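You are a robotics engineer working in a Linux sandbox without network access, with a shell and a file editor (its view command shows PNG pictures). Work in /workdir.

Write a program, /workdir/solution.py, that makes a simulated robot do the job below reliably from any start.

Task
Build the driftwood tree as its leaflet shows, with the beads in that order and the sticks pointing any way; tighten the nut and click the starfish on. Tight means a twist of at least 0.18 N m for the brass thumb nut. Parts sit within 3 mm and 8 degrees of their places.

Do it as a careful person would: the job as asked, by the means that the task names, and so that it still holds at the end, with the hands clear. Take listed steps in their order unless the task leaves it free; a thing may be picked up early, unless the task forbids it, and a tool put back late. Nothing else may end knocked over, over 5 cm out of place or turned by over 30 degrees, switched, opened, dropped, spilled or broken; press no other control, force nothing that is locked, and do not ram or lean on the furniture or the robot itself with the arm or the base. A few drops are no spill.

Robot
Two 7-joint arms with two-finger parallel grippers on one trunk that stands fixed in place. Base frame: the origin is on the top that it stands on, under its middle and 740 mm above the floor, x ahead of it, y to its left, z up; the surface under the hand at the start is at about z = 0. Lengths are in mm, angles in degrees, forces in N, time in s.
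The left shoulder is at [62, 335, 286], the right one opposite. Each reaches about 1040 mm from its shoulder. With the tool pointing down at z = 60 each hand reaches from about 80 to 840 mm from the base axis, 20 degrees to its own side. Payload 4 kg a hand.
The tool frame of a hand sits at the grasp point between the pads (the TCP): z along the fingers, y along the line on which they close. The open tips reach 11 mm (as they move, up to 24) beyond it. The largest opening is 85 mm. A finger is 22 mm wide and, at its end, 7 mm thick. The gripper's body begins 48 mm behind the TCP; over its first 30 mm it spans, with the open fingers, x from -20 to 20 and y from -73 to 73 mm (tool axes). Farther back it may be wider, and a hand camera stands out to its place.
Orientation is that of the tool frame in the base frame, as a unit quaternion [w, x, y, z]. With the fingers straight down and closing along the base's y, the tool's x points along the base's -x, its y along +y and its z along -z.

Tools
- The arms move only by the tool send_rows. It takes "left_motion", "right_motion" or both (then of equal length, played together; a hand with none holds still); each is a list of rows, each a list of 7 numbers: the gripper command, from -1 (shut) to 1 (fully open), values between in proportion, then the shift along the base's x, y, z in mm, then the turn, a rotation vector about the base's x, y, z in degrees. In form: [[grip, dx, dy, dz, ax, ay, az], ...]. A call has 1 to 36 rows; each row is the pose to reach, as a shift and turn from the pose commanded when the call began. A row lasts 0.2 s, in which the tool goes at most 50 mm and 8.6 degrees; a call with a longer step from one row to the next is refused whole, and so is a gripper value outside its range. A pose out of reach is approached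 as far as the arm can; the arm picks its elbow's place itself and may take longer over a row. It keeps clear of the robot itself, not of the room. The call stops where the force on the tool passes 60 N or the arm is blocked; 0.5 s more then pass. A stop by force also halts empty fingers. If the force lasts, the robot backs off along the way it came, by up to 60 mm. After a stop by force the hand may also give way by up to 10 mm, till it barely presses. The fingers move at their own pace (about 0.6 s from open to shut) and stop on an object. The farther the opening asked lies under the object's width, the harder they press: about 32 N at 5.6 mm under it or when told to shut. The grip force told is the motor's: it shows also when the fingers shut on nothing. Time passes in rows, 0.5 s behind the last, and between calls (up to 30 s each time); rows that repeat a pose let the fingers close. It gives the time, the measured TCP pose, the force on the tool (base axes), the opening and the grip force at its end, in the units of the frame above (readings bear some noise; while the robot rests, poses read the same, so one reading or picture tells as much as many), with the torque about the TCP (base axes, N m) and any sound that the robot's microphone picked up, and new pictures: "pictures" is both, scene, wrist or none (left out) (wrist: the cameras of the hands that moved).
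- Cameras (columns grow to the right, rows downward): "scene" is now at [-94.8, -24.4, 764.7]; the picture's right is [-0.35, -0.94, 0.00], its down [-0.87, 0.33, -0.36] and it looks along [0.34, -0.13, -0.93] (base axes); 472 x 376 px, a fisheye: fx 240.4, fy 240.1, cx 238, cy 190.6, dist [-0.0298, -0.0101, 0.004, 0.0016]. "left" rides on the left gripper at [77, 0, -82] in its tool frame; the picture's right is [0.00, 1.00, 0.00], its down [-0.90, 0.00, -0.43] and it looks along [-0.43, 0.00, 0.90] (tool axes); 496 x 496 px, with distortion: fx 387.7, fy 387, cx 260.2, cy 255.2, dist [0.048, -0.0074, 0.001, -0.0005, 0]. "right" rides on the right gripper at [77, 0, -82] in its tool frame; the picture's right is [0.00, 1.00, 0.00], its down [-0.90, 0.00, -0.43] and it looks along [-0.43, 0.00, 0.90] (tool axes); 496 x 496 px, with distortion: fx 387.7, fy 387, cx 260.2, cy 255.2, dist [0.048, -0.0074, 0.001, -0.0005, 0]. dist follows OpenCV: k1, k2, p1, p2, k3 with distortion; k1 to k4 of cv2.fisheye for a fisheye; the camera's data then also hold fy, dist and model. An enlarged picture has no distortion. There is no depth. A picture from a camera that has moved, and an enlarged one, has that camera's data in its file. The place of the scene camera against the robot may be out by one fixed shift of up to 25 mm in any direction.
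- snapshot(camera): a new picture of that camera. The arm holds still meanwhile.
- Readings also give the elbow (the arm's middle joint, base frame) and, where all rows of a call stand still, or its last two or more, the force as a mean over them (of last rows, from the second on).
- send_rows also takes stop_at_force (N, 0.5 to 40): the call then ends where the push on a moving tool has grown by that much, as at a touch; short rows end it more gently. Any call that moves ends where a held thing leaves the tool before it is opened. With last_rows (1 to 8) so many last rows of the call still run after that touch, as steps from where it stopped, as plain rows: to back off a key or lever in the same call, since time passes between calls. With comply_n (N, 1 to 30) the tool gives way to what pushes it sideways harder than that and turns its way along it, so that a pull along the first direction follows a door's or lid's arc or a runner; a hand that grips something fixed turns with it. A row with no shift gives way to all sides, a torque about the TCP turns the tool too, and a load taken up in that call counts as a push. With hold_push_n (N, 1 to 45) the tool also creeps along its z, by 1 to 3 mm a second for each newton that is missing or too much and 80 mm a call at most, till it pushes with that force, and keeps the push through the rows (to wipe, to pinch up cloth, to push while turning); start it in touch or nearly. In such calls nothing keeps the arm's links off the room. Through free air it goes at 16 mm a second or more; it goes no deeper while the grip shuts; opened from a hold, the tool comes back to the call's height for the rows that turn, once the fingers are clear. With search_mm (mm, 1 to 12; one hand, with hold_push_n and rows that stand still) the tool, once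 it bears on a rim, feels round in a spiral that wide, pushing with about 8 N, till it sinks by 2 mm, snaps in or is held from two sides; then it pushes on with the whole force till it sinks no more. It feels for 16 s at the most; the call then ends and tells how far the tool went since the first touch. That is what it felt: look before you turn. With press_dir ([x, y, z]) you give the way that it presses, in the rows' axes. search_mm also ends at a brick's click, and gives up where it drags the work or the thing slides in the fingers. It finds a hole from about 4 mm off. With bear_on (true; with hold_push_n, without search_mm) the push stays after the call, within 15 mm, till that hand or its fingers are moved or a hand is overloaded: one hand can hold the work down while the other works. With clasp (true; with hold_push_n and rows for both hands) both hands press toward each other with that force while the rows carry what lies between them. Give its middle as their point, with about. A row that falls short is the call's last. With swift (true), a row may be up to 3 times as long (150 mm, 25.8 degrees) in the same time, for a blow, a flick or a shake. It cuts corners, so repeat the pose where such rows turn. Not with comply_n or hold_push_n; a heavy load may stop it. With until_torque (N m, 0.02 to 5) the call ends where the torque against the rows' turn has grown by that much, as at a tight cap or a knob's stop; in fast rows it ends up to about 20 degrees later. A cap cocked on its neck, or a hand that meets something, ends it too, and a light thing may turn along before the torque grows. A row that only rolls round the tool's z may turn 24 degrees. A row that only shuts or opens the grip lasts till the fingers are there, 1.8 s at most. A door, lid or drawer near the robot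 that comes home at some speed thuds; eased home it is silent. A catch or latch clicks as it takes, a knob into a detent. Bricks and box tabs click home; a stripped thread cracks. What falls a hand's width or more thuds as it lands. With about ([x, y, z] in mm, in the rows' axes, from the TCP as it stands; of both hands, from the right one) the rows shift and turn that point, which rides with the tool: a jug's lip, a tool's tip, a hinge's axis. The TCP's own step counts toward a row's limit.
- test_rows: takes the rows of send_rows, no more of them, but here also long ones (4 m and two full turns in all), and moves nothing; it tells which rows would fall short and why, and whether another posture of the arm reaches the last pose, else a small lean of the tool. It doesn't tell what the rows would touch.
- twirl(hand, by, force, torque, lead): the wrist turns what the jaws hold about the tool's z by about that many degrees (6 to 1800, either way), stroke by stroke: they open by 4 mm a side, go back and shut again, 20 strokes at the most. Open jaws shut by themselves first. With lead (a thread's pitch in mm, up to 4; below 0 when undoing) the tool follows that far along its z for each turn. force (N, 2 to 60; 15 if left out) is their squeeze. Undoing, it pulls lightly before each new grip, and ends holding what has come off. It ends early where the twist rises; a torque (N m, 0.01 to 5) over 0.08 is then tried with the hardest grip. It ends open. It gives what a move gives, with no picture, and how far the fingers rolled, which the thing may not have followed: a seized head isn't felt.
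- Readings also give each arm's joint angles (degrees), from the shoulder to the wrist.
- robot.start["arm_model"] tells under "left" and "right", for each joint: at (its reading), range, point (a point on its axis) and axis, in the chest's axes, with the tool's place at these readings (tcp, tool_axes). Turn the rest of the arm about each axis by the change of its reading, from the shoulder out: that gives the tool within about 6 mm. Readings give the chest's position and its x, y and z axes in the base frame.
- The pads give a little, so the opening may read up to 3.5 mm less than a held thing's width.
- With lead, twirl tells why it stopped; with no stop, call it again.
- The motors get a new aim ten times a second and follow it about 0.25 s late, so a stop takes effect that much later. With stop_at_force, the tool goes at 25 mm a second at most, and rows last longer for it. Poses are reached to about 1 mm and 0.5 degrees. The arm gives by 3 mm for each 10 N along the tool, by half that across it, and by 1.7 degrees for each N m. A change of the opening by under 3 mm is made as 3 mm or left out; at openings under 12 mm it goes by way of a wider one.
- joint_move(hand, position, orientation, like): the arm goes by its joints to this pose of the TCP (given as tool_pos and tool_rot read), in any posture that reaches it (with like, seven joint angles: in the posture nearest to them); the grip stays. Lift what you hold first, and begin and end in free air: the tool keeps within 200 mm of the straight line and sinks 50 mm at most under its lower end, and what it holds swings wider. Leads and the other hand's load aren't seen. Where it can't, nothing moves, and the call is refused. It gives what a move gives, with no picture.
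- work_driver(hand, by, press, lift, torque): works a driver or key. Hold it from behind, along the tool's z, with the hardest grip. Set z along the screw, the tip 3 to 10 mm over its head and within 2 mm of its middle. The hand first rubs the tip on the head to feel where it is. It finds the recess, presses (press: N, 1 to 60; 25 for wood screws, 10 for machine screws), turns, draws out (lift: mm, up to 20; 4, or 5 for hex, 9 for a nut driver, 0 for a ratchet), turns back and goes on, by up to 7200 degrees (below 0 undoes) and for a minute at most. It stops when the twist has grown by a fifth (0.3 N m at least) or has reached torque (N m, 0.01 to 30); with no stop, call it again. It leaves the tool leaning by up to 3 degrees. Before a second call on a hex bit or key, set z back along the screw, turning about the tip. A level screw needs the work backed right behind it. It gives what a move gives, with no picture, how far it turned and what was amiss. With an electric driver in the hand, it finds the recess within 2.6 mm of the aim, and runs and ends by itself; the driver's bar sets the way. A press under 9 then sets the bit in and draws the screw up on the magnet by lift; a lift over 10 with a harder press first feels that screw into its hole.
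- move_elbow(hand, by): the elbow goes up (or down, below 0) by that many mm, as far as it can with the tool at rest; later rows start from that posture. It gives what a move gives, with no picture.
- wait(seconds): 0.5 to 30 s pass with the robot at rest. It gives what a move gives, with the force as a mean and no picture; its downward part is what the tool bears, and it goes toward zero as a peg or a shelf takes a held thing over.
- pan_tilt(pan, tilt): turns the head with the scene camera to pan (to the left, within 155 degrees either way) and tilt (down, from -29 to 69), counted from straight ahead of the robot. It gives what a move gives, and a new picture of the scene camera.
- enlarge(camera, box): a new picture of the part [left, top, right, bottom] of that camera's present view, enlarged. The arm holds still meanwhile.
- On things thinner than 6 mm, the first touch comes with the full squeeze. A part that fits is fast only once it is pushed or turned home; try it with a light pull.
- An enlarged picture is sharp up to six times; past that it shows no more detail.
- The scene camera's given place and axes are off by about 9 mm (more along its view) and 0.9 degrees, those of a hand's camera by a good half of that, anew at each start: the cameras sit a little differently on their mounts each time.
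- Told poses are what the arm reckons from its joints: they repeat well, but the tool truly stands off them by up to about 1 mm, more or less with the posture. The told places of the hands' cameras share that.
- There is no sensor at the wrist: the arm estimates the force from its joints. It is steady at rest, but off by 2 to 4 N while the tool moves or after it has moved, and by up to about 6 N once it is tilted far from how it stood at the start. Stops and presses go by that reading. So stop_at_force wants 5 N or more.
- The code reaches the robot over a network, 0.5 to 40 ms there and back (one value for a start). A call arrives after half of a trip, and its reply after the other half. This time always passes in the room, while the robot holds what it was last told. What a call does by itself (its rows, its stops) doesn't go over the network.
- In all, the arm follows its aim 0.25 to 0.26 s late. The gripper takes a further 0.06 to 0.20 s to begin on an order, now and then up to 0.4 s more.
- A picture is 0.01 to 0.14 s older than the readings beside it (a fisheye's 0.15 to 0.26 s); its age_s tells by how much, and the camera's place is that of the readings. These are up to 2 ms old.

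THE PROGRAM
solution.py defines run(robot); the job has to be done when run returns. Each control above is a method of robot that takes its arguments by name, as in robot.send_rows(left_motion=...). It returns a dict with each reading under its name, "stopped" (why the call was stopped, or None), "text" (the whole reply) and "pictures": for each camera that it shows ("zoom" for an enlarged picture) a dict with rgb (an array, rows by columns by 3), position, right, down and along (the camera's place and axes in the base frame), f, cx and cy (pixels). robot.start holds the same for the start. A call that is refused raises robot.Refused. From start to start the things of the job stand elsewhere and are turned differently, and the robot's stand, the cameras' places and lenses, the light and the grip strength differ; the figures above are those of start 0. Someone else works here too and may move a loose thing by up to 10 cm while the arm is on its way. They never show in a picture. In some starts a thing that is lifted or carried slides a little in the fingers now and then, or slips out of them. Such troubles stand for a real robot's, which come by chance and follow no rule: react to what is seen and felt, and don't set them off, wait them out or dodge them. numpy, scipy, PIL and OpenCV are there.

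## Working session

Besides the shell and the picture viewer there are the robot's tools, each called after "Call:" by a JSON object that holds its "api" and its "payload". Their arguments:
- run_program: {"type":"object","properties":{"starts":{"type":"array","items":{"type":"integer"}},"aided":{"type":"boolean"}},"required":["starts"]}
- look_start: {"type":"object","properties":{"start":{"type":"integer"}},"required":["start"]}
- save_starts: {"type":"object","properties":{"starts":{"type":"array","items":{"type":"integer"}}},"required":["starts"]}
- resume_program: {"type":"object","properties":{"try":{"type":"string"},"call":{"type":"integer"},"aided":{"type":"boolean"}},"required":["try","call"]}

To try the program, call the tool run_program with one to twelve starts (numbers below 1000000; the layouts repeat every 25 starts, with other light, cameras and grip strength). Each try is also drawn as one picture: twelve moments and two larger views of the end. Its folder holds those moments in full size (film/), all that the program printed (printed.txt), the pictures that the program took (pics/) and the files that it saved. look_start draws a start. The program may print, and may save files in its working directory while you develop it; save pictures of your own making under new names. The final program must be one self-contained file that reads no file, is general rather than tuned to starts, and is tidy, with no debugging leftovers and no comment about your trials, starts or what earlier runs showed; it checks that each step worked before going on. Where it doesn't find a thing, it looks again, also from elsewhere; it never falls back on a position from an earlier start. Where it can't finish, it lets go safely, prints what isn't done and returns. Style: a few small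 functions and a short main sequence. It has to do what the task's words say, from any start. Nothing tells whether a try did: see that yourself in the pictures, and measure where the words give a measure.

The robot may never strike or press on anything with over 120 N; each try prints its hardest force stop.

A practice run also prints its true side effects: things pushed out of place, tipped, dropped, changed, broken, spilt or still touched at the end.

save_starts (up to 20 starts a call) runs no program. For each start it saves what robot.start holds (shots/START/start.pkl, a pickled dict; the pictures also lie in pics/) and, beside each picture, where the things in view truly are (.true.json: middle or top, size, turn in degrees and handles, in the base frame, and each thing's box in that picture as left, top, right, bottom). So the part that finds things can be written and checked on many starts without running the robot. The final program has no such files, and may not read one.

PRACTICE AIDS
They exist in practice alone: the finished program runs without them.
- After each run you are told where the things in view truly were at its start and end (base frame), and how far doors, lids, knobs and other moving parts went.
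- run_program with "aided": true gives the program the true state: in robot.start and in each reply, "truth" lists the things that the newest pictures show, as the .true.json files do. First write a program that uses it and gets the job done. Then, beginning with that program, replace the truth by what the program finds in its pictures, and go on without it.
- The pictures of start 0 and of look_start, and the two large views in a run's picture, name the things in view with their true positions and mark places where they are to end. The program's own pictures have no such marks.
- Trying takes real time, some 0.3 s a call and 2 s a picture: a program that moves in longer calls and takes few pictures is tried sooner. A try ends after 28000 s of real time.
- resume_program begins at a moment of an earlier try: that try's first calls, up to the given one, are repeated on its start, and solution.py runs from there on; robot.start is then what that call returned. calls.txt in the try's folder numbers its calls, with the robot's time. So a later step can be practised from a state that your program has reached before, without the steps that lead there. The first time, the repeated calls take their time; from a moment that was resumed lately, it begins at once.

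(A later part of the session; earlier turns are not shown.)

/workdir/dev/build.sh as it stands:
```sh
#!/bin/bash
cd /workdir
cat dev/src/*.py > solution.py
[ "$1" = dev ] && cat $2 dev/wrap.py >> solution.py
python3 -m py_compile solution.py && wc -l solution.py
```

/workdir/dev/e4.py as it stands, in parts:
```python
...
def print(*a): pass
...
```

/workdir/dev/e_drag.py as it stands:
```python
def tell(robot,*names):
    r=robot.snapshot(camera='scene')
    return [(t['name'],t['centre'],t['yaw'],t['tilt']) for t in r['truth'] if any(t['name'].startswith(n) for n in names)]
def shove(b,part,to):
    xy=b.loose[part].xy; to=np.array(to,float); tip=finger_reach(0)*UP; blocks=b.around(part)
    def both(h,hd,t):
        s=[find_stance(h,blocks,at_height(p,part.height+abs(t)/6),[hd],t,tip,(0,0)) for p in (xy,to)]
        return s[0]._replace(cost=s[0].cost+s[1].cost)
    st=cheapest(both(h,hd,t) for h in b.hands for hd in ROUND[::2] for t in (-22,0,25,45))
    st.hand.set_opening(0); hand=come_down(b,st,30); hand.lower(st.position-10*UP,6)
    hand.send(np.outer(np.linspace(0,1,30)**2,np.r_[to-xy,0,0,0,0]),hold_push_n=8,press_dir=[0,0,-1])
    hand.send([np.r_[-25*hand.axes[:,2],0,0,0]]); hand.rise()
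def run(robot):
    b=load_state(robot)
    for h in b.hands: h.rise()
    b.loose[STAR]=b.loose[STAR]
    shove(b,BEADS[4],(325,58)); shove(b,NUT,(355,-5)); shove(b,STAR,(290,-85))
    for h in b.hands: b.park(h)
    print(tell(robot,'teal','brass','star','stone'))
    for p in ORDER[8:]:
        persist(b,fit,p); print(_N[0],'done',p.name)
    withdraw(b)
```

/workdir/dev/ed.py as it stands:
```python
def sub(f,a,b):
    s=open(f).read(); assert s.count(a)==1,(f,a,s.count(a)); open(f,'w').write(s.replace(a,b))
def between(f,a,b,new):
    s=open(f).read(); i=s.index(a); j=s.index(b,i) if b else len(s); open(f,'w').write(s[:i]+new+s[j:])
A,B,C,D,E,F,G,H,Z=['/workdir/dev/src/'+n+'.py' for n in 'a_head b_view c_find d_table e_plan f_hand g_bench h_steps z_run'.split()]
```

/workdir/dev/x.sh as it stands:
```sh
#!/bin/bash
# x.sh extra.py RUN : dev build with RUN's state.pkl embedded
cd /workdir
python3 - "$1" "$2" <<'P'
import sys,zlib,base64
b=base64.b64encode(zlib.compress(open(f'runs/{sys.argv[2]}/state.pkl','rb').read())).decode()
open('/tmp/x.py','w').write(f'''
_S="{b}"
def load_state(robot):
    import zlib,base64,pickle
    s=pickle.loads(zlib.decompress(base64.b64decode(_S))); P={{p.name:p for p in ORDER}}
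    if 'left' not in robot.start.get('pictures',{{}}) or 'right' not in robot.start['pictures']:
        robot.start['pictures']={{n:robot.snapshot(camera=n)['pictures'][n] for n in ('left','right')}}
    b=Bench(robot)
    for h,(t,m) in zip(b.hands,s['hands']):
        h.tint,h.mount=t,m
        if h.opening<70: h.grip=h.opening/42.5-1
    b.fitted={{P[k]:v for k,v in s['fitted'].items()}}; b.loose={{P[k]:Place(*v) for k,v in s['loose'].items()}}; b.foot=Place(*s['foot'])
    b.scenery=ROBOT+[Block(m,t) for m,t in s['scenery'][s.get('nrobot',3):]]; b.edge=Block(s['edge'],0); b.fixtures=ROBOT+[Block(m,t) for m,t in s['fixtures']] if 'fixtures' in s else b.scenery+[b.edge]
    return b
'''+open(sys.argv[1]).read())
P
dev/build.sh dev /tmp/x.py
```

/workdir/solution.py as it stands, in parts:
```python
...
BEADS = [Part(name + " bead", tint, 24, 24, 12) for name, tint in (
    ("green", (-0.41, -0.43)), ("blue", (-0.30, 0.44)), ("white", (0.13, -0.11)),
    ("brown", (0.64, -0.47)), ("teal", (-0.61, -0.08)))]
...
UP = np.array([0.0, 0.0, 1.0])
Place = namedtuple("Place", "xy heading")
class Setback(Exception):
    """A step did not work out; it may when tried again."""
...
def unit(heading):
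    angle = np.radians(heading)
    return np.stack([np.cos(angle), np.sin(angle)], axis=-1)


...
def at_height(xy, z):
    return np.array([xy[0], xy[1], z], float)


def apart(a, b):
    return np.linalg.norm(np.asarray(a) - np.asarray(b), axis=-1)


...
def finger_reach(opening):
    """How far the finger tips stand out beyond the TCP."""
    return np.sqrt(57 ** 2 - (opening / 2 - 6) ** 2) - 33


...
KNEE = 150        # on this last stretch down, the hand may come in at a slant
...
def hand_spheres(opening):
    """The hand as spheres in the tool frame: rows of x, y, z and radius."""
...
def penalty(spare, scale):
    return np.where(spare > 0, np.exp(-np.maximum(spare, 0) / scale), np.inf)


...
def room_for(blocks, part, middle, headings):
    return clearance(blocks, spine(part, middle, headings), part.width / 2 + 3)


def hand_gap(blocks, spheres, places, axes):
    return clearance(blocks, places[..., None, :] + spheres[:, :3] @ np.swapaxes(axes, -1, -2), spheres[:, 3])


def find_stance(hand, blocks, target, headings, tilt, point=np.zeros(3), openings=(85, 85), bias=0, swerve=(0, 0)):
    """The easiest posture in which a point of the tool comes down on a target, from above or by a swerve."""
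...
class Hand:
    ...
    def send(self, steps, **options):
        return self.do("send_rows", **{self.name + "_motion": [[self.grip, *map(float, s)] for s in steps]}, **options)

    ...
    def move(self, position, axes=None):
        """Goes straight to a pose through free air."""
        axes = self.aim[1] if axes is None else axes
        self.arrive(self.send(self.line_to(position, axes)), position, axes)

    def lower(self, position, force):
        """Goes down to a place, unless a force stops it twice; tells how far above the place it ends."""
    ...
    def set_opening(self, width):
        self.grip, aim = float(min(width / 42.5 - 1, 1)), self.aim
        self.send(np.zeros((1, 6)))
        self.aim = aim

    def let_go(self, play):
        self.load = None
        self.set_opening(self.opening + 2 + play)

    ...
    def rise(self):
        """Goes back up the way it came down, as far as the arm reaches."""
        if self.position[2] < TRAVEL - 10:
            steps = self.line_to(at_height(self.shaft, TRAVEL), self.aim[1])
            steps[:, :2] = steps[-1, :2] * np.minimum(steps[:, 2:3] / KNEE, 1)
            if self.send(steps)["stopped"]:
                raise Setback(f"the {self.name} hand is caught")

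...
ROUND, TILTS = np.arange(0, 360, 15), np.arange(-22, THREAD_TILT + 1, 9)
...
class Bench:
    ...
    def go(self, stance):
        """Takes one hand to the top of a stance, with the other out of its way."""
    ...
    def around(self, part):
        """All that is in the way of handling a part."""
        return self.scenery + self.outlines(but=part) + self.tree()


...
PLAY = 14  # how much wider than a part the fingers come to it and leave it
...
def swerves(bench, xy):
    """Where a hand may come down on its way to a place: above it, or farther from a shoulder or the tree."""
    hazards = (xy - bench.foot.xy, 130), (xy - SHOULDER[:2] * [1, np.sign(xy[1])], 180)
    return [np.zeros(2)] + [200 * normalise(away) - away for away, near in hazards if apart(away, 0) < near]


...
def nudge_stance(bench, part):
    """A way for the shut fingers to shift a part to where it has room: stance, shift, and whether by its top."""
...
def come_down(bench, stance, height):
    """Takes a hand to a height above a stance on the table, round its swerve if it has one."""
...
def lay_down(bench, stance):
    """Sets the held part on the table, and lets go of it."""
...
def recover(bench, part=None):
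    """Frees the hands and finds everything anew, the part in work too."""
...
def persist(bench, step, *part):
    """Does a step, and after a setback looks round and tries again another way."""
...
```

```bash
cd /workdir; cat > dev/edit1.py <<'E'
from ed import *
between(H,'def nudge_stance','\n\n# ---------------------------------------------------------------- the steps','''def nudge_stance(bench, part):
    """A way for the shut fingers to shift a part to where it has room: stance, shift, and whether by its top."""
    (xy, heading), blocks, options = bench.loose[part], bench.around(part), []
    for slant, hand, tilt, swerve, on_top in product(ROUND[::2], bench.hands, TILTS[::2], swerves(bench, xy), (0, 1)):
        shift, (along, across) = at_height(65 * unit(heading + slant), 0), abs(unit(slant)) + 1e-6
        behind = xy - (min(part.length / 2 / along, part.width / 2 / across) + 18) * unit(heading + slant)
        start = at_height(xy, part.height) if on_top else at_height(behind, 3 + abs(tilt) / 6)
        tip = np.array([-11 * np.sign(tilt) * on_top, 0, finger_reach(0)])
        room = room_for(blocks + [bench.edge], part, at_height(xy, 0) + np.outer([0.4, 0.85], shift), heading)
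        bias = (2 if on_top else along) + min(penalty(min(room + [12, 0]), 15), 8)
        stance = find_stance(hand, blocks, start, ROUND[::2], tilt, tip, (0, 0), bias, swerve)
        gap = hand_gap(blocks, hand_spheres(0), stance.position + np.outer([0.5, 1], shift), stance.top.axes).min()
        options.append((stance._replace(cost=stance.cost + penalty(gap + 8, 8)), shift, on_top))
    return min(options, key=lambda option: option[0].cost)
''')
between(H,'def come_down','def turn_over','''def lay_down(bench, stance):
    """Sets the held part on the table, and lets go of it."""
    hand = bench.go(stance)
    part, point, skew, _ = hand.load
    if apart(hand.shaft, stance.position[:2]) > 8:
        hand.move(at_height(hand.shaft, stance.position[2] + KNEE))
    hand.move(stance.position + 22 * UP)
    hand.lower(stance.position, 7)
    hand.let_go(PLAY)
    bench.loose[part] = Place((hand.position + hand.axes @ point)[:2], stance.heading - skew)
    hand.rise()


def nudge(bench, part):
    """Drags a part by its top, or sweeps the shut fingers through its place: high, to tip it flat, then low."""
    stance, shift, on_top = nudge_stance(bench, part)
    stance.hand.set_opening(0)
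    hand = bench.go(stance)
    hand.move(at_height(hand.shaft, stance.position[2] + KNEE))
    if hand.lower(stance.position + 30 * UP, 8) > 3:
        raise Setback("the fingers met something")
    if on_top:
        hand.lower(stance.position, 6)
        hand.send(np.outer(np.linspace(0, 1, 20) ** 2, np.r_[shift, 0, 0, 0]), hold_push_n=8, press_dir=[0, 0, -1])
    else:
        for start in (stance.position + 17 * UP, stance.position):
            if hand.lower(start, 8) < 3:
                hand.lower(start + shift, 8)
                hand.move(start)
    hand.rise()


''')
E
cd dev; python3 edit1.py; cd ..; python3 - <<'E'
s=open('dev/e_drag.py').read()
s=s.replace("st.hand.set_opening(0); hand=come_down(b,st,30);","st.hand.set_opening(0); hand=b.go(st); hand.move(st.position+30*UP);")
s=s.replace("shove(b,BEADS[4],(325,58))","shove(b,BEADS[4],(318,60))")
open('dev/e_drag.py','w').write(s)
E
dev/x.sh dev/e_drag.py 054_start809; grep -c come_down solution.py
```

```text
1345 solution.py
0
```

Call:
{"api": "resume_program", "payload": {"try": "053_start809", "call": 310, "aided": true}}

```text
start 809: the program ran to its end; ended at 2354 s after 802 calls; force stops 0; side effects: none; picture: runs/057_start809/film.png
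truly, at the start (base frame, mm): stone foot middle [333.0, 3.0, 114.0], turned -92.0 degrees; longest driftwood stick middle [444.0, 217.0, 8.0], turned 77.0 degrees; green sea glass bead middle [440.0, -126.0, 6.0], turned 174.0 degrees; long driftwood stick middle [193.0, -225.0, 8.0], turned 85.0 degrees; blue sea glass bead middle [406.0, -343.0, 6.0], turned -167.0 degrees; longish driftwood stick middle [220.0, 290.0, 8.0], turned 47.0 degrees; white sea glass bead middle [401.0, -232.0, 6.0], turned 108.0 degrees; shortish driftwood stick middle [522.0, -280.0, 8.0], turned -139.0 degrees; brown sea glass bead middle [333.0, -135.0, 6.0], turned 79.0 degrees; short driftwood stick middle [184.0, -31.0, 8.0], turned 72.0 degrees; teal sea glass bead middle [365.0, 120.0, 6.0], turned -85.0 degrees; shortest driftwood stick middle [275.0, 126.0, 8.0], turned 169.0 degrees; brass thumb nut middle [452.0, 25.0, 6.0], turned 10.0 degrees; starfish topper middle [315.0, -222.0, 8.0], turned -39.0 degrees; driftwood tree leaflet middle [631.0, 10.0, 133.0], turned -90.0 degrees
truly, at the end (base frame, mm): stone foot middle [279.0, -5.0, 114.0], turned -90.0 degrees; longest driftwood stick middle [279.0, -6.0, 52.0], turned 61.0 degrees; long driftwood stick middle [279.0, -5.0, 80.0], turned -44.0 degrees; longish driftwood stick middle [279.0, -5.0, 108.0], turned 58.0 degrees; shortish driftwood stick middle [279.0, -5.0, 136.0], turned -44.0 degrees; short driftwood stick middle [278.0, -5.0, 164.0], turned 160.0 degrees; shortest driftwood stick middle [279.0, -7.0, 192.0], turned -73.0 degrees; brass thumb nut middle [279.0, -5.0, 205.0], turned -121.0 degrees; starfish topper middle [279.0, -5.0, 247.0], turned -90.0 degrees; palm trunk middle [260.0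, 545.0, 37.0], turned -90.0 degrees; palm trunk middle [260.0, 485.0, 37.0], turned -90.0 degrees; palm crown middle [350.0, 519.0, 15.0], turned -90.0 degrees
[('stone foot', [281.0, -9.0, 114.0], -91.0, 0), ('brass thumb nut', [358.0, -6.0, 6.0], 9.0, 0), ('starfish topper', [282.0, -103.0, 8.0], -40.0, 97)]
27 no arm finds a free way there
101 no arm finds a free way there
134 it cannot be gripped as it lies
202 done short stick
246 done teal bead
275 done shortest stick
280 it is not where it was
310 it is not where it was
341 the fingers met something
377 the fingers met something
413 it cannot be gripped as it lies
442 it is not where it was
480 it cannot be gripped as it lies
564 done nut
564 no arm finds a free way there
595 no arm finds a free way there
632 the fingers met something
666 no arm finds a free way there
712 it cannot be gripped as it lies
797 done starfish
```

```bash
cd /workdir; cat > dev/part.py <<'E'
import re,sys
L=open(f'/workdir/runs/{sys.argv[1]}/dev.txt').read().split('\n'); n=0; st=None
for l in L:
    m=re.match(r'(\d+) ',l)
    if m: n=int(m[1])
    if not int(sys.argv[2])<=n<=int(sys.argv[3]): continue
    if 'stance' in l[:12]: st=l; continue
    if 'tour' in l or 'park' in l or 'free_hands' in l or 'set_opening' in l: 
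        if 'tour' in l: st=None
        continue
    if st: print(st[:110]); st=None
    print(re.sub(r'q \[.*?\]|<fetch|<thread|<fit|<persist','',l)[:120])
E
python3 dev/part.py 057_start809 276 482; python3 dev/part.py 057_start809 596 714
```

```text
277 l hop<swing<go<_go<pick t 1123.2 [365.4  -2.6 359.7] w 38.1 F [3.5 2.5 1. ]  
279 l move<pick t 1126.2 [365.4  -1.8 176. ] w 85.1 F [2.9 1.4 2.3]  
   SETBACK it is not where it was
   stance left cost 14.5 head 195.0 tilt 41 [368.2  -3.4  26.2] [ 13  43 -40  55 -11 109 114]
307 l hop<swing<go<_go<pick t 1183.9 [368.   -3.8 360.3] w 85.1 F [ 4.1  2.9 -0.3]  
309 l move<pick t 1186.5 [367.8  -3.5 175.5] w 85.1 F [3.3 1.3 0.8]  
   SETBACK it is not where it was
   stance left cost 14.8 head 30.0 tilt -22 [357.7  -5.1  37.1] [ 19  26 -28  70  -9  93 -75]
338 l hop<swing<go<_go<nudge t 1247.6 [357.7  -4.9 360. ] w 0.0 F [2.5 2.1 0.1]  
339 l move<nudge t 1249.4 [357.5  -5.2 187.3] w 0.0 F [ 1.2  2.3 -0.4]  
340 l lower<nudge t 1253.8 [357.8  -5.  101.7] w 0.0 F [1.7 1.1 2.3]  stopped in row 4 (left hand): the force on the too
341 l lower<nudge t 1254.9 [358.1  -5.4 101.3] w 0.0 F [2.2 1.3 1.7]  stopped in row 1 (left hand): the force on the too
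   SETBACK the fingers met something
   stance left cost 17.3 head 195.0 tilt 32 [365.   -4.   27.1] [ 13  39 -43  58  -4 105 112]
368 l hop<swing<go<_go<pick t 1314.8 [364.9  -3.9 359.5] w 84.8 F [ 3.9  1.4 -0.4]  
370 l move<pick t 1317.7 [364.8  -3.7 176.9] w 85.1 F [3.2 0.8 0.1]  
372 l move<pick t 1319.0 [363.9  -4.2  72.2] w 85.1 F [2.5 0.9 0.4]  
375 l move<pick t 1321.0 [363.7  -4.7  46.1] w 41.6 F [1.2 0.8 5.3]  
376 l lower<pick t 1322.0 [364.   -4.7  45.9] w 41.6 F [3.6 1.8 1.5]  stopped in row 1 (left hand): the force on the too
377 l lower<pick t 1323.0 [363.9  -4.8  45.9] w 41.6 F [2.8 1.  1.8]  stopped in row 1 (left hand): the force on the too
   SETBACK the fingers met something
   stance right cost 12.3 head 180.0 tilt 32 [371.6  27.2  28.4] [ 25  45 -38  43  -1 117 122]
404 r hop<swing<go<_go<nudge t 1384.4 [371.5  27.1 359.8] w 0.0 F [ 1.6 -3.6  0.2]  
405 r move<nudge t 1386.5 [371.6  27.1 177.8] w 0.0 F [ 0.2 -3.8  1.4]  
406 r lower<nudge t 1391.8 [371.7  27.1  57.9] w 0.0 F [ 0.6 -3.5  1.4]  
407 r lower<nudge t 1392.8 [371.4  27.5  44.9] w 0.0 F [ 0.5 -3.4  0.9]  
408 r lower<nudge t 1396.0 [371.7 -37.7  45.9] w 0.0 F [ 1.2 -2.5  0.6]  
409 r move<nudge t 1397.1 [371.5  27.1  44.8] w 0.0 F [ 1.  -4.3  0.3]  
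410 r lower<nudge t 1398.3 [371.7  27.3  28.2] w 0.0 F [ 1.6 -2.6  1.8]  
411 r lower<nudge t 1401.5 [371.6 -38.3  28.4] w 0.0 F [ 1.8 -2.   0.7]  
412 r move<nudge t 1402.6 [371.2  27.8  27.7] w 0.0 F [ 0.3 -5.2  1.2]  
413 r rise<nudge t 1405.7 [371.2  27.6 360.4] w 0.0 F [ 1.3 -3.6  0.7]  
   SETBACK it cannot be gripped as it lies
   stance right cost 2.9 head 165.0 tilt 41 [363.9 -58.2  26.2] [  3  39 -44  64  -9 108 119]
439 r hop<swing<go<_go<pick t 1461.9 [363.9 -57.9 359.5] w 85.1 F [ 1.7 -3.7 -0.9]  
441 r move<pick t 1464.6 [363.8 -58.2 176.1] w 85.1 F [-0.3 -3.7  1. ]  
   SETBACK it is not where it was
   stance right cost 2.8 head 120.0 tilt 50 [ 347.7 -100.9   26.6] [-25  20 -39  98 -35  84 115]
470 r hop<swing<go<_go<nudge t 1525.5 [ 347.8 -100.9  360. ] w 0.0 F [ 0.6 -2.9 -0.6]  
471 r move<nudge t 1527.5 [ 347.2 -100.6  175.9] w 0.0 F [-1.6 -2.7  1.6]  
472 r lower<nudge t 1532.8 [ 347.1 -100.4   57. ] w 0.0 F [-1.3 -1.8  1.9]  
473 r lower<nudge t 1533.9 [ 347.1 -100.5   43.5] w 0.0 F [-0.6 -1.   1.7]  
474 r lower<nudge t 1537.0 [380.  -44.4  43.2] w 0.0 F [-2.4 -4.6  0.9]  
475 r move<nudge t 1538.2 [ 347.7 -100.8   44. ] w 0.0 F [-0.9 -1.4  1.4]  
476 r lower<nudge t 1539.4 [ 347.7 -100.6   26.3] w 0.0 F [-1.4 -2.5  2.8]  
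477 r lower<nudge t 1540.7 [354.  -92.3  26.5] w 0.0 F [-1.6 -2.3  1.1]  stopped in row 1 (right hand): the force on the
478 r lower<nudge t 1541.8 [353.7 -91.4  26.5] w 0.0 F [-1.1 -2.3  1.4]  stopped in row 1 (right hand): the force on the
479 r move<nudge t 1542.5 [ 347.2 -100.3   26.4] w 0.0 F [-0.1 -1.5 -0.3]  
480 r rise<nudge t 1545.4 [ 346.6 -100.7  360.7] w 0.0 F [-0.6 -2.5 -0.3]  
   SETBACK it cannot be gripped as it lies
   stance right cost 0.3 head 0.0 tilt 0 [281.2  -4.3 274. ] [ 56  12   0  84   0  85 -56]
621 r hop<swing<go<_go<come_over t 1987.2 [280.8  -4.2 359.7] w 85.1 F [ 1.3 -2.   0.1]  
623 r move<press_star<g<is_on_tree<recover t 1989.1 [281.1  -4.7 305.8] w 75.2 F [ 0.4 -1.9  1.7]  
624 r lower<press_star<g<is_on_tree<recover t 1990.9 [281.3  -4.  274.1] w 75.2 F [-1.  -1.   2.4]  
627 r rise<press_star<g<is_on_tree<recover t 1994.7 [281.   -4.  360.1] w 75.5 F [ 0.3 -1.  -0.9]  
    press_star False
   stance right cost 2.7 head 120.0 tilt 50 [ 263.6 -101.9   26.6] [ -68   54 -110  108    1   79   75]
629 r hop<swing<go<_go<nudge t 2010.9 [ 276.4 -211.2  359.7] w 0.0 F [ 0.  -0.2 -1.2]  
630 r move<nudge t 2012.8 [ 276.  -210.   175.8] w 0.0 F [-0.2 -2.3  2.5]  
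631 r lower<nudge t 2020.0 [ 265.8 -107.5   62.3] w 0.0 F [ 1.9 -2.4  0.3]  stopped in row 6 (right hand): the force on 
632 r lower<nudge t 2021.0 [ 265.7 -106.6   61.6] w 0.0 F [ 2.6 -1.   0.6]  stopped in row 1 (right hand): the force on 
   SETBACK the fingers met something
   stance left cost 0.3 head 0.0 tilt 0 [281.2  -4.3 274. ] [ 57  12   0  82   0  85 -57]
660 l hop<swing<go<_go<come_over t 2080.1 [281.3  -4.5 359.6] w 85.1 F [1.1 1.2 0.9]  
662 l move<press_star<g<is_on_tree<recover t 2081.9 [281.5  -4.3 305.7] w 75.2 F [1.  0.2 2. ]  
663 l lower<press_star<g<is_on_tree<recover t 2083.8 [281.5  -4.  273.4] w 75.2 F [-0.9  0.7  2.5]  
666 l rise<press_star<g<is_on_tree<recover t 2087.8 [281.3  -4.3 360.4] w 74.9 F [-0.4  0.3  0.6]  
    press_star False
   stance left cost inf head 46.9 tilt -22 [295.2 -90.7  26.7] [   7   51 -101   75   39   91 -141]
   SETBACK no arm finds a free way there
   stance left cost 0.3 head 180.0 tilt 0 [281.2  -4.3 274. ] [ 25  16 -44  82  11  86 112]
692 l hop<swing<go<_go<come_over t 2142.9 [281.3  -4.4 360.2] w 84.8 F [0.9 2.7 0.8]  
694 l move<press_star<g<is_on_tree<recover t 2144.8 [280.7  -4.3 305.8] w 74.9 F [1.3 0.3 2.9]  
695 l lower<press_star<g<is_on_tree<recover t 2146.6 [281.4  -3.9 273.3] w 74.9 F [0.5 0.4 2.2]  
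698 l rise<press_star<g<is_on_tree<recover t 2150.4 [281.2  -4.5 360.3] w 74.9 F [-0.6  2.5 -1. ]  
    press_star False
   stance right cost 3.1 head 120.0 tilt 50 [ 263.4 -101.9   26.6] [ -69   53 -110  108    1   79   75]
701 r hop<swing<go<_go<nudge t 2168.8 [ 276.1 -211.4  359.7] w 0.0 F [ 0.2 -1.6 -1.7]  
702 r move<nudge t 2170.8 [ 275.8 -210.4  176.2] w 0.0 F [-1.6 -1.9  0.9]  
703 r lower<nudge t 2178.1 [ 265.  -104.4   60.4] w 0.0 F [ 2.6 -2.5  0.7]  stopped in row 6 (right hand): the force on 
704 r lower<nudge t 2178.8 [ 264.6 -103.6   56.7] w 0.0 F [ 4.2 -5.7  2.8]  
705 r lower<nudge t 2179.9 [ 261.7 -102.3   43.3] w 0.0 F [-0.3 -1.8  2.6]  
706 r lower<nudge t 2183.0 [ 325.5 -114.8   43.5] w 0.0 F [-3.2 -1.7  0.6]  
707 r move<nudge t 2184.2 [ 261.5 -102.7   43.2] w 0.0 F [ 0.1 -2.4  0.4]  
708 r lower<nudge t 2185.6 [ 262.  -101.4   28.9] w 0.0 F [ 0.3 -2.1  2.1]  stopped in row 1 (right hand): the force on 
709 r lower<nudge t 2186.4 [ 262.7 -102.2   28.2] w 0.0 F [-0.4 -0.5  5.6]  
710 r lower<nudge t 2189.5 [ 327.4 -115.6   27.4] w 0.0 F [-3.  -1.   0.5]  
711 r move<nudge t 2190.7 [ 263.4 -103.3   27.5] w 0.0 F [ 0.  -1.9 -0.1]  
712 r rise<nudge t 2193.6 [ 275.6 -212.1  360.1] w 0.0 F [-0.3 -2.5 -0.8]  
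   SETBACK it cannot be gripped as it lies
```

```bash
cd /workdir; cat > dev/edit1.py <<'E'
from ed import *
between(H,'def persist','def withdraw','''def persist(bench, step, *part):
    """Does a step, and after a setback looks round and tries again another way."""
    trouble = None
    for hand in bench.hands:
        hand.shunned.clear()
    for _ in range(20):
        try:
            if trouble:
                print(*(f"The {p.name}:" for p in part), f"{trouble}. Trying again.")
                recover(bench, *part)
            return step(bench, *part)
        except Setback as setback:
            trouble = setback
            for stance in bench.tried[-2:]:
                stance.hand.shunned.append(stance)
    raise trouble


''')
E
grep -n "def persist\|def withdraw" dev/src/*.py; cd dev; python3 edit1.py; cd ..; dev/build.sh; diff dev/final_053.py solution.py; awk 'length>120' solution.py | wc -l; cp -r dev/src dev/src_058; cp solution.py dev/final_058.py; df -h /workdir | tail -1
```

```text
dev/src/h_steps.py:401:def persist(bench, step, *part):
dev/src/z_run.py:3:def withdraw(bench):
1249 solution.py
862c862
<     """A way to a free spot from which the held part can be taken to the rod."""
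---
>     """A way to a free spot, well in from the table's edge, from which the held part can be taken to the rod."""
866c866
<     room = room_for(blocks + [bench.edge], part, spots[:, None], ROUND)
---
>     room = np.minimum(*(room_for(b, part, spots[:, None], ROUND) / k for b, k in ((blocks, 1), ([bench.edge], 4))))
886,893c886,894
<     """A way down beside a part from which the shut fingers push it to where it has room, and that push."""
<     (xy, heading), blocks, tip = bench.loose[part], bench.around(part), finger_reach(0) * UP
<     options = []
<     for slant, hand, tilt, swerve in product(ROUND[::2], bench.hands, TILTS[::2], swerves(bench, xy)):
<         way, (along, across) = unit(heading + slant), abs(unit(slant)) + 1e-6
<         edge = min(part.length / 2 / along, part.width / 2 / across)
<         start, push = at_height(xy - (edge + 18) * way, 3 + abs(tilt) / 6), at_height(65 * way, 0)
<         bias = along + min(penalty(room_for(blocks + [bench.edge], part, at_height(xy + 55 * way, 0), heading), 15), 8)
---
>     """A way for the shut fingers to shift a part to where it has room: stance, shift, and whether by its top."""
>     (xy, heading), blocks, options = bench.loose[part], bench.around(part), []
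>     for slant, hand, tilt, swerve, on_top in product(ROUND[::2], bench.hands, TILTS[::2], swerves(bench, xy), (0, 1)):
>         shift, (along, across) = at_height(65 * unit(heading + slant), 0), abs(unit(slant)) + 1e-6
>         behind = xy - (min(part.length / 2 / along, part.width / 2 / across) + 18) * unit(heading + slant)
>         start = at_height(xy, part.height) if on_top else at_height(behind, 3 + abs(tilt) / 6)
>         tip = np.array([-11 * np.sign(tilt) * on_top, 0, finger_reach(0)])
>         room = room_for(blocks + [bench.edge], part, at_height(xy, 0) + np.outer([0.4, 0.85], shift), heading)
>         bias = (2 if on_top else along) + min(penalty(min(room + [12, 0]), 15), 8)
895,896c896,897
<         gap = hand_gap(blocks, hand_spheres(0), stance.position + np.outer([0.5, 1], push), stance.top.axes).min()
<         options.append((stance._replace(cost=stance.cost + penalty(gap + 8, 8)), push))
---
>         gap = hand_gap(blocks, hand_spheres(0), stance.position + np.outer([0.5, 1], shift), stance.top.axes).min()
>         options.append((stance._replace(cost=stance.cost + penalty(gap + 8, 8)), shift, on_top))
988,996d988
< def come_down(bench, stance, height):
<     """Takes a hand to a height above a stance on the table, round its swerve if it has one."""
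<     hand = bench.go(stance)
<     if apart(hand.shaft, stance.position[:2]) > 8:
<         hand.move(at_height(hand.shaft, stance.position[2] + KNEE))
<     hand.move(stance.position + height * UP)
<     return hand
< 
< 
999c991
<     hand = come_down(bench, stance, 22)
---
>     hand = bench.go(stance)
1000a993,995
>     if apart(hand.shaft, stance.position[:2]) > 8:
>         hand.move(at_height(hand.shaft, stance.position[2] + KNEE))
>     hand.move(stance.position + 22 * UP)
1008,1009c1003,1004
<     """Sweeps the shut fingers through a part's place: high, to tip it flat, then low, to shift it."""
<     stance, push = nudge_stance(bench, part)
---
>     """Drags a part by its top, or sweeps the shut fingers through its place: high, to tip it flat, then low."""
>     stance, shift, on_top = nudge_stance(bench, part)
1011,1015c1006,1017
<     hand = come_down(bench, stance, 30)
<     for start in (stance.position + 17 * UP, stance.position):
<         if hand.lower(start, 8) < 3:
<             hand.lower(start + push, 8)
<             hand.move(start)
---
>     hand = bench.go(stance)
>     hand.move(at_height(hand.shaft, stance.position[2] + KNEE))
>     if hand.lower(stance.position + 30 * UP, 8) > 3:
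>         raise Setback("the fingers met something")
>     if on_top:
>         hand.lower(stance.position, 6)
>         hand.send(np.outer(np.linspace(0, 1, 20) ** 2, np.r_[shift, 0, 0, 0]), hold_push_n=8, press_dir=[0, 0, -1])
>     else:
>         for start in (stance.position + 17 * UP, stance.position):
>             if hand.lower(start, 8) < 3:
>                 hand.lower(start + shift, 8)
>                 hand.move(start)
1215c1217
<     for attempt in range(12):
---
>     for attempt in range(20):
0
/dev/vda        252G   21G   61G  26% /Traceback (most recent call last):
  File "/workdir/dev/edit1.py", line 2, in <module>
    between(H,'def persist','def withdraw','''def persist(bench, step, *part):
    ~~~~~~~^^^^^^^^^^^^^^^^^^^^^^^^^^^^^^^^^^^^^^^^^^^^^^^^^^^^^^^^^^^^^^^^^^^
        """Does a step, and after a setback looks round and tries again another way."""
        ^^^^^^^^^^^^^^^^^^^^^^^^^^^^^^^^^^^^^^^^^^^^^^^^^^^^^^^^^^^^^^^^^^^^^^^^^^^^^^^
    ...<15 lines>...
    
    
    ''')
    ^^^^
  File "/workdir/dev/ed.py", line 4, in between
    s=open(f).read(); i=s.index(a); j=s.index(b,i) if b else len(s); open(f,'w').write(s[:i]+new+s[j:])
                                      ~~~~~~~^^^^^
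ValueError: substring not found
```

Call:
{"api": "run_program", "payload": {"starts": [902,904,905,907,911,912,914,915,917,918]}}

```text
start 902: the program ran to its end; ended at 3006 s after 1378 calls; force stops 0; side effects: none; picture: runs/058_start902/film.png
truly, at the start (base frame, mm): stone foot middle [315.0, -27.0, 114.0], turned -49.0 degrees; longest driftwood stick middle [508.0, 240.0, 8.0], turned 163.0 degrees; long driftwood stick middle [294.0, -342.0, 8.0], turned 102.0 degrees; longish driftwood stick middle [277.0, 289.0, 8.0], turned -4.0 degrees; white sea glass bead middle [472.0, -298.0, 6.0], turned -178.0 degrees; shortish driftwood stick middle [142.0, -27.0, 8.0], turned -88.0 degrees; brown sea glass bead middle [558.0, -348.0, 6.0], turned 103.0 degrees; short driftwood stick middle [468.0, 98.0, 8.0], turned -73.0 degrees; teal sea glass bead middle [400.0, -341.0, 6.0], turned -145.0 degrees; shortest driftwood stick middle [159.0, 151.0, 8.0], turned -64.0 degrees; brass thumb nut middle [330.0, 145.0, 6.0], turned 64.0 degrees; starfish topper middle [427.0, -230.0, 8.0], turned -120.0 degrees; driftwood tree leaflet middle [631.0, -63.0, 133.0], turned -90.0 degrees
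truly, at the end (base frame, mm): stone foot middle [315.0, -27.0, 114.0], turned -49.0 degrees; longest driftwood stick middle [315.0, -27.0, 52.0], turned -45.0 degrees; long driftwood stick middle [315.0, -27.0, 80.0], turned 135.0 degrees; longish driftwood stick middle [315.0, -27.0, 108.0], turned 44.0 degrees; shortish driftwood stick middle [316.0, -27.0, 136.0], turned -135.0 degrees; short driftwood stick middle [314.0, -28.0, 164.0], turned -121.0 degrees; shortest driftwood stick middle [313.0, -28.0, 192.0], turned -136.0 degrees; brass thumb nut middle [315.0, -27.0, 205.0], turned 13.0 degrees; starfish topper middle [315.0, -27.0, 247.0], turned -48.0 degrees; palm trunk middle [260.0, 495.0, 37.0], turned -90.0 degrees; keeper cottage middle [270.0, 585.0, 19.0], turned -90.0 degrees

start 904: the program ran to its end; ended at 995 s after 491 calls; force stops 0; side effects: none; picture: runs/058_start904/film.png
truly, at the start (base frame, mm): stone foot middle [345.0, -49.0, 114.0], turned -99.0 degrees; longest driftwood stick middle [438.0, 344.0, 8.0], turned 98.0 degrees; green sea glass bead middle [471.0, -136.0, 6.0], turned -92.0 degrees; long driftwood stick middle [214.0, -206.0, 8.0], turned 88.0 degrees; blue sea glass bead middle [446.0, -212.0, 6.0], turned -137.0 degrees; longish driftwood stick middle [236.0, 201.0, 8.0], turned 108.0 degrees; white sea glass bead middle [225.0, -31.0, 6.0], turned 131.0 degrees; shortish driftwood stick middle [335.0, -209.0, 8.0], turned -30.0 degrees; brown sea glass bead middle [484.0, -260.0, 6.0], turned 92.0 degrees; short driftwood stick middle [331.0, 242.0, 8.0], turned -119.0 degrees; teal sea glass bead middle [418.0, 86.0, 6.0], turned 148.0 degrees; shortest driftwood stick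 middle [323.0, 377.0, 8.0], turned -161.0 degrees; brass thumb nut middle [489.0, 145.0, 6.0], turned -5.0 degrees; starfish topper middle [341.0, 110.0, 8.0], turned 158.0 degrees; driftwood tree leaflet middle [631.0, 10.0, 133.0], turned -90.0 degrees; palm trunk middle [260.0, 485.0, 37.0], turned -90.0 degrees
truly, at the end (base frame, mm): stone foot middle [345.0, -49.0, 114.0], turned -98.0 degrees; longest driftwood stick middle [345.0, -50.0, 52.0], turned 31.0 degrees; green sea glass bead middle [345.0, -49.0, 66.0], turned -46.0 degrees; long driftwood stick middle [345.0, -49.0, 80.0], turned 134.0 degrees; blue sea glass bead middle [345.0, -49.0, 94.0], turned -127.0 degrees; longish driftwood stick middle [345.0, -48.0, 108.0], turned 120.0 degrees; shortish driftwood stick middle [346.0, -48.0, 136.0], turned -29.0 degrees; short driftwood stick middle [344.0, -50.0, 164.0], turned -135.0 degrees; shortest driftwood stick middle [344.0, -51.0, 192.0], turned -121.0 degrees; brass thumb nut middle [345.0, -49.0, 205.0], turned -73.0 degrees; starfish topper middle [345.0, -49.0, 247.0], turned -8.0 degrees; palm trunk middle [260.0, 545.0, 37.0], turned -90.0 degrees; palm trunk middle [260.0, 485.0, 37.0], turned -90.0 degrees; palm crown middle [350.0, 519.0, 15.0], turned -90.0 degrees

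start 905: the program ran to its end; ended at 993 s after 474 calls; force stops 0; side effects: none; picture: runs/058_start905/film.png
truly, at the start (base frame, mm): stone foot middle [343.0, -53.0, 114.0], turned 85.0 degrees; longest driftwood stick middle [394.0, 290.0, 8.0], turned -87.0 degrees; green sea glass bead middle [477.0, -117.0, 6.0], turned -69.0 degrees; long driftwood stick middle [208.0, 74.0, 8.0], turned -98.0 degrees; longish driftwood stick middle [250.0, 261.0, 8.0], turned 162.0 degrees; white sea glass bead middle [596.0, -268.0, 6.0], turned -60.0 degrees; shortish driftwood stick middle [185.0, -203.0, 8.0], turned 152.0 degrees; brown sea glass bead middle [330.0, -216.0, 6.0], turned 16.0 degrees; short driftwood stick middle [321.0, 130.0, 8.0], turned -173.0 degrees; teal sea glass bead middle [421.0, 69.0, 6.0], turned -156.0 degrees; shortest driftwood stick middle [204.0, 418.0, 8.0], turned 88.0 degrees; brass thumb nut middle [363.0, -165.0, 6.0], turned -172.0 degrees; starfish topper middle [484.0, 286.0, 8.0], turned 42.0 degrees; driftwood tree leaflet middle [630.0, -5.0, 133.0], turned -93.0 degrees
truly, at the end (base frame, mm): stone foot middle [344.0, -54.0, 114.0], turned 86.0 degrees; longest driftwood stick middle [343.0, -54.0, 52.0], turned -165.0 degrees; long driftwood stick middle [343.0, -54.0, 80.0], turned 15.0 degrees; longish driftwood stick middle [342.0, -53.0, 108.0], turned 150.0 degrees; shortish driftwood stick middle [343.0, -54.0, 136.0], turned 165.0 degrees; short driftwood stick middle [343.0, -53.0, 164.0], turned 150.0 degrees; shortest driftwood stick middle [345.0, -52.0, 192.0], turned 44.0 degrees; brass thumb nut middle [344.0, -54.0, 205.0], turned -168.0 degrees; starfish topper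 middle [344.0, -54.0, 247.0], turned 175.0 degrees; palm trunk middle [260.0, 545.0, 37.0], turned -90.0 degrees; palm trunk middle [260.0, 485.0, 37.0], turned -90.0 degrees

start 907: the program ran to its end; ended at 2394 s after 1132 calls; force stops 0; side effects: none; picture: runs/058_start907/film.png
truly, at the start (base frame, mm): stone foot middle [337.0, -13.0, 114.0], turned -104.0 degrees; longest driftwood stick middle [446.0, 344.0, 8.0], turned 80.0 degrees; green sea glass bead middle [435.0, -378.0, 6.0], turned 90.0 degrees; long driftwood stick middle [304.0, -226.0, 8.0], turned -90.0 degrees; blue sea glass bead middle [445.0, -299.0, 6.0], turned -37.0 degrees; longish driftwood stick middle [206.0, 204.0, 8.0], turned 64.0 degrees; white sea glass bead middle [166.0, -294.0, 6.0], turned -155.0 degrees; shortish driftwood stick middle [192.0, -83.0, 8.0], turned 85.0 degrees; brown sea glass bead middle [223.0, -258.0, 6.0], turned 5.0 degrees; short driftwood stick middle [342.0, 181.0, 8.0], turned 130.0 degrees; teal sea glass bead middle [470.0, -63.0, 6.0], turned -92.0 degrees; shortest driftwood stick middle [301.0, 339.0, 8.0], turned -25.0 degrees; brass thumb nut middle [489.0, -170.0, 6.0], turned 87.0 degrees; starfish topper middle [402.0, -221.0, 8.0], turned 75.0 degrees; driftwood tree leaflet middle [608.0, 77.0, 133.0], turned -89.0 degrees
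truly, at the end (base frame, mm): stone foot middle [337.0, -13.0, 114.0], turned -104.0 degrees; longest driftwood stick middle [337.0, -13.0, 52.0], turned -119.0 degrees; long driftwood stick middle [337.0, -13.0, 80.0], turned -75.0 degrees; longish driftwood stick middle [337.0, -12.0, 108.0], turned 59.0 degrees; shortish driftwood stick middle [337.0, -14.0, 136.0], turned -120.0 degrees; short driftwood stick middle [337.0, -12.0, 164.0], turned 61.0 degrees; shortest driftwood stick middle [338.0, -15.0, 192.0], turned -61.0 degrees; brass thumb nut middle [337.0, -13.0, 205.0], turned 110.0 degrees; starfish topper middle [-8.0, -61.0, 8.0], turned -120.0 degrees; palm trunk middle [260.0, 545.0, 37.0], turned -90.0 degrees; palm trunk middle [260.0, 485.0, 37.0], turned -90.0 degrees; palm crown middle [350.0, 519.0, 15.0], turned -90.0 degrees
Stopped: no arm finds a free way there. Not fitted: starfish

start 911: the program ran to its end; ended at 957 s after 481 calls; force stops 0; side effects: none; picture: runs/058_start911/film.png
truly, at the start (base frame, mm): stone foot middle [207.0, -71.0, 114.0], turned -84.0 degrees; longest driftwood stick middle [352.0, 19.0, 8.0], turned -91.0 degrees; green sea glass bead middle [397.0, -230.0, 6.0], turned -38.0 degrees; long driftwood stick middle [250.0, -281.0, 8.0], turned 112.0 degrees; blue sea glass bead middle [337.0, -193.0, 6.0], turned 77.0 degrees; longish driftwood stick middle [281.0, 100.0, 8.0], turned -72.0 degrees; white sea glass bead middle [419.0, -138.0, 6.0], turned -109.0 degrees; shortish driftwood stick middle [376.0, -428.0, 8.0], turned 4.0 degrees; brown sea glass bead middle [436.0, -362.0, 6.0], turned -36.0 degrees; short driftwood stick middle [397.0, 234.0, 8.0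], turned 59.0 degrees; teal sea glass bead middle [362.0, -303.0, 6.0], turned -176.0 degrees; shortest driftwood stick middle [154.0, 103.0, 8.0], turned -87.0 degrees; brass thumb nut middle [428.0, -44.0, 6.0], turned 59.0 degrees; starfish topper middle [616.0, -311.0, 8.0], turned -4.0 degrees; driftwood tree leaflet middle [614.0, 33.0, 133.0], turned -93.0 degrees; palm crown middle [445.0, 419.0, 15.0], turned -90.0 degrees
truly, at the end (base frame, mm): stone foot middle [207.0, -71.0, 114.0], turned -84.0 degrees; longest driftwood stick middle [207.0, -71.0, 52.0], turned -149.0 degrees; long driftwood stick middle [207.0, -71.0, 80.0], turned 180.0 degrees; longish driftwood stick middle [206.0, -71.0, 108.0], turned -150.0 degrees; shortish driftwood stick middle [206.0, -71.0, 136.0], turned 151.0 degrees; short driftwood stick middle [208.0, -70.0, 164.0], turned 30.0 degrees; shortest driftwood stick middle [205.0, -71.0, 192.0], turned -151.0 degrees; brass thumb nut middle [207.0, -71.0, 205.0], turned 23.0 degrees; starfish topper middle [207.0, -71.0, 247.0], turned -84.0 degrees; keeper cottage middle [270.0, 535.0, 19.0], turned -90.0 degrees

start 912: the program ran to its end; ended at 1250 s after 607 calls; force stops 0; side effects: none; picture: runs/058_start912/film.png
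truly, at the start (base frame, mm): stone foot middle [194.0, -411.0, 114.0], turned -4.0 degrees; longest driftwood stick middle [422.0, -101.0, 8.0], turned 65.0 degrees; green sea glass bead middle [505.0, -619.0, 6.0], turned 164.0 degrees; long driftwood stick middle [151.0, -658.0, 8.0], turned 68.0 degrees; blue sea glass bead middle [486.0, -461.0, 6.0], turned -50.0 degrees; longish driftwood stick middle [231.0, -155.0, 8.0], turned -92.0 degrees; white sea glass bead middle [362.0, -649.0, 6.0], turned 90.0 degrees; shortish driftwood stick middle [377.0, -528.0, 8.0], turned -64.0 degrees; brown sea glass bead middle [304.0, -421.0, 6.0], turned 130.0 degrees; short driftwood stick middle [224.0, -305.0, 8.0], turned 176.0 degrees; teal sea glass bead middle [584.0, -643.0, 6.0], turned -175.0 degrees; shortest driftwood stick middle [255.0, -3.0, 8.0], turned 52.0 degrees; brass thumb nut middle [424.0, -314.0, 6.0], turned 99.0 degrees; starfish topper middle [400.0, -393.0, 8.0], turned 86.0 degrees; palm crown middle [445.0, 119.0, 15.0], turned -90.0 degrees; palm crown middle [350.0, 119.0, 15.0], turned -90.0 degrees
truly, at the end (base frame, mm): stone foot middle [194.0, -411.0, 114.0], turned -3.0 degrees; longest driftwood stick middle [194.0, -411.0, 52.0], turned 121.0 degrees; long driftwood stick middle [194.0, -411.0, 80.0], turned -59.0 degrees; longish driftwood stick middle [194.0, -410.0, 108.0], turned 120.0 degrees; shortish driftwood stick middle [195.0, -411.0, 136.0], turned -44.0 degrees; brown sea glass bead middle [194.0, -411.0, 150.0], turned 131.0 degrees; short driftwood stick middle [193.0, -412.0, 164.0], turned -121.0 degrees; teal sea glass bead middle [194.0, -411.0, 178.0], turned -128.0 degrees; shortest driftwood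 stick middle [194.0, -410.0, 192.0], turned 59.0 degrees; brass thumb nut middle [194.0, -411.0, 205.0], turned 11.0 degrees; starfish topper middle [194.0, -411.0, 247.0], turned 176.0 degrees

start 914: the program ran to its end; ended at 991 s after 487 calls; force stops 0; side effects: none; picture: runs/058_start914/film.png
truly, at the start (base frame, mm): stone foot middle [296.0, 4.0, 114.0], turned 105.0 degrees; longest driftwood stick middle [419.0, 255.0, 8.0], turned 90.0 degrees; green sea glass bead middle [430.0, 74.0, 6.0], turned -146.0 degrees; long driftwood stick middle [49.0, -126.0, 8.0], turned -174.0 degrees; longish driftwood stick middle [199.0, 252.0, 8.0], turned 94.0 degrees; shortish driftwood stick middle [484.0, -321.0, 8.0], turned 131.0 degrees; short driftwood stick middle [307.0, 157.0, 8.0], turned -89.0 degrees; shortest driftwood stick middle [333.0, 341.0, 8.0], turned -71.0 degrees; brass thumb nut middle [256.0, -163.0, 6.0], turned 143.0 degrees; starfish topper middle [126.0, -17.0, 8.0], turned 95.0 degrees; driftwood tree leaflet middle [580.0, -13.0, 133.0], turned -93.0 degrees
truly, at the end (base frame, mm): stone foot middle [295.0, 4.0, 114.0], turned 105.0 degrees; longest driftwood stick middle [295.0, 4.0, 52.0], turned 136.0 degrees; long driftwood stick middle [295.0, 4.0, 80.0], turned 135.0 degrees; longish driftwood stick middle [296.0, 5.0, 108.0], turned 29.0 degrees; shortish driftwood stick middle [295.0, 3.0, 136.0], turned 135.0 degrees; short driftwood stick middle [296.0, 2.0, 164.0], turned -45.0 degrees; shortest driftwood stick middle [296.0, 3.0, 192.0], turned -46.0 degrees; brass thumb nut middle [295.0, 4.0, 205.0], turned 135.0 degrees; starfish topper middle [295.0, 4.0, 247.0], turned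 -74.0 degrees; cottage roof middle [330.0, 585.0, 22.0], turned -90.0 degrees

start 915: the program ran to its end; ended at 1026 s after 498 calls; force stops 0; side effects: none; picture: runs/058_start915/film.png
truly, at the start (base frame, mm): stone foot middle [391.0, -83.0, 114.0], turned 95.0 degrees; longest driftwood stick middle [439.0, 152.0, 8.0], turned -64.0 degrees; long driftwood stick middle [264.0, -125.0, 8.0], turned 76.0 degrees; longish driftwood stick middle [124.0, 12.0, 8.0], turned 90.0 degrees; white sea glass bead middle [505.0, -15.0, 6.0], turned -64.0 degrees; shortish driftwood stick middle [367.0, -347.0, 8.0], turned -18.0 degrees; short driftwood stick middle [335.0, 128.0, 8.0], turned -89.0 degrees; teal sea glass bead middle [498.0, -343.0, 6.0], turned -26.0 degrees; shortest driftwood stick middle [239.0, 217.0, 8.0], turned -11.0 degrees; starfish topper middle [416.0, -225.0, 8.0], turned 154.0 degrees; driftwood tree leaflet middle [642.0, -42.0, 133.0], turned -90.0 degrees
truly, at the end (base frame, mm): stone foot middle [391.0, -83.0, 114.0], turned 95.0 degrees; longest driftwood stick middle [390.0, -84.0, 52.0], turned -60.0 degrees; long driftwood stick middle [390.0, -84.0, 80.0], turned 165.0 degrees; longish driftwood stick middle [391.0, -83.0, 108.0], turned -30.0 degrees; shortish driftwood stick middle [392.0, -84.0, 136.0], turned -134.0 degrees; short driftwood stick middle [390.0, -84.0, 164.0], turned -120.0 degrees; shortest driftwood stick middle [392.0, -82.0, 192.0], turned 59.0 degrees; brass thumb nut middle [391.0, -83.0, 205.0], turned 159.0 degrees; starfish topper middle [391.0, -83.0, 247.0], turned 94.0 degrees; palm trunk middle [260.0, 495.0, 37.0], turned -90.0 degrees; keeper cottage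 middle [270.0, 585.0, 19.0], turned -90.0 degrees

start 917: the program ran to its end; ended at 911 s after 455 calls; force stops 0; side effects: none; picture: runs/058_start917/film.png
truly, at the start (base frame, mm): stone foot middle [398.0, -440.0, 114.0], turned 30.0 degrees; longest driftwood stick middle [378.0, -191.0, 8.0], turned 92.0 degrees; green sea glass bead middle [479.0, -245.0, 6.0], turned -21.0 degrees; long driftwood stick middle [191.0, -590.0, 8.0], turned -139.0 degrees; blue sea glass bead middle [353.0, -699.0, 6.0], turned 99.0 degrees; longish driftwood stick middle [147.0, -105.0, 8.0], turned -103.0 degrees; white sea glass bead middle [301.0, -759.0, 6.0], turned -123.0 degrees; shortish driftwood stick middle [203.0, -395.0, 8.0], turned 66.0 degrees; brown sea glass bead middle [148.0, -714.0, 6.0], turned 52.0 degrees; short driftwood stick middle [461.0, -141.0, 8.0], turned -87.0 degrees; teal sea glass bead middle [484.0, -639.0, 6.0], turned 42.0 degrees; shortest driftwood stick middle [162.0, -251.0, 8.0], turned -32.0 degrees; brass thumb nut middle [297.0, -247.0, 6.0], turned 3.0 degrees; starfish topper middle [380.0, -622.0, 8.0], turned -145.0 degrees; palm trunk middle [260.0, 85.0, 37.0], turned -90.0 degrees; palm crown middle [350.0, 119.0, 15.0], turned -90.0 degrees
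truly, at the end (base frame, mm): stone foot middle [399.0, -440.0, 114.0], turned 30.0 degrees; longest driftwood stick middle [399.0, -439.0, 52.0], turned 60.0 degrees; long driftwood stick middle [399.0, -439.0, 80.0], turned -120.0 degrees; longish driftwood stick middle [398.0, -441.0, 108.0], turned -120.0 degrees; shortish driftwood stick middle [398.0, -439.0, 136.0], turned 91.0 degrees; short driftwood stick middle [399.0, -441.0, 164.0], turned -90.0 degrees; shortest driftwood stick middle [398.0, -441.0, 192.0], turned -120.0 degrees; brass thumb nut middle [399.0, -440.0, 205.0], turned -49.0 degrees; starfish topper middle [399.0, -440.0, 247.0], turned 120.0 degrees

start 918: the program ran to its end; ended at 848 s after 414 calls; force stops 0; side effects: none; picture: runs/058_start918/film.png
truly, at the start (base frame, mm): stone foot middle [396.0, -15.0, 114.0], turned -37.0 degrees; longest driftwood stick middle [154.0, 122.0, 8.0], turned 178.0 degrees; long driftwood stick middle [372.0, -164.0, 8.0], turned -10.0 degrees; blue sea glass bead middle [304.0, -280.0, 6.0], turned 114.0 degrees; longish driftwood stick middle [252.0, 247.0, 8.0], turned 162.0 degrees; white sea glass bead middle [363.0, -297.0, 6.0], turned -157.0 degrees; shortish driftwood stick middle [119.0, -204.0, 8.0], turned 79.0 degrees; brown sea glass bead middle [534.0, -277.0, 6.0], turned 115.0 degrees; short driftwood stick middle [388.0, 207.0, 8.0], turned 77.0 degrees; shortest driftwood stick middle [551.0, 333.0, 8.0], turned 107.0 degrees; brass thumb nut middle [471.0, 247.0, 6.0], turned 155.0 degrees; starfish topper middle [196.0, -23.0, 8.0], turned 142.0 degrees; driftwood tree leaflet middle [624.0, 28.0, 133.0], turned -92.0 degrees
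truly, at the end (base frame, mm): stone foot middle [396.0, -15.0, 114.0], turned -38.0 degrees; longest driftwood stick middle [396.0, -15.0, 52.0], turned 120.0 degrees; long driftwood stick middle [396.0, -15.0, 80.0], turned -90.0 degrees; longish driftwood stick middle [396.0, -15.0, 108.0], turned 120.0 degrees; shortish driftwood stick middle [397.0, -15.0, 136.0], turned -75.0 degrees; short driftwood stick middle [395.0, -14.0, 164.0], turned 90.0 degrees; shortest driftwood stick middle [396.0, -14.0, 192.0], turned 59.0 degrees; brass thumb nut middle [396.0, -15.0, 205.0], turned 117.0 degrees; starfish topper middle [396.0, -15.0, 247.0], turned 144.0 degrees; palm trunk middle [260.0, 545.0, 37.0], turned -90.0 degrees; palm trunk middle [260.0, 485.0, 37.0], turned -90.0 degrees
```

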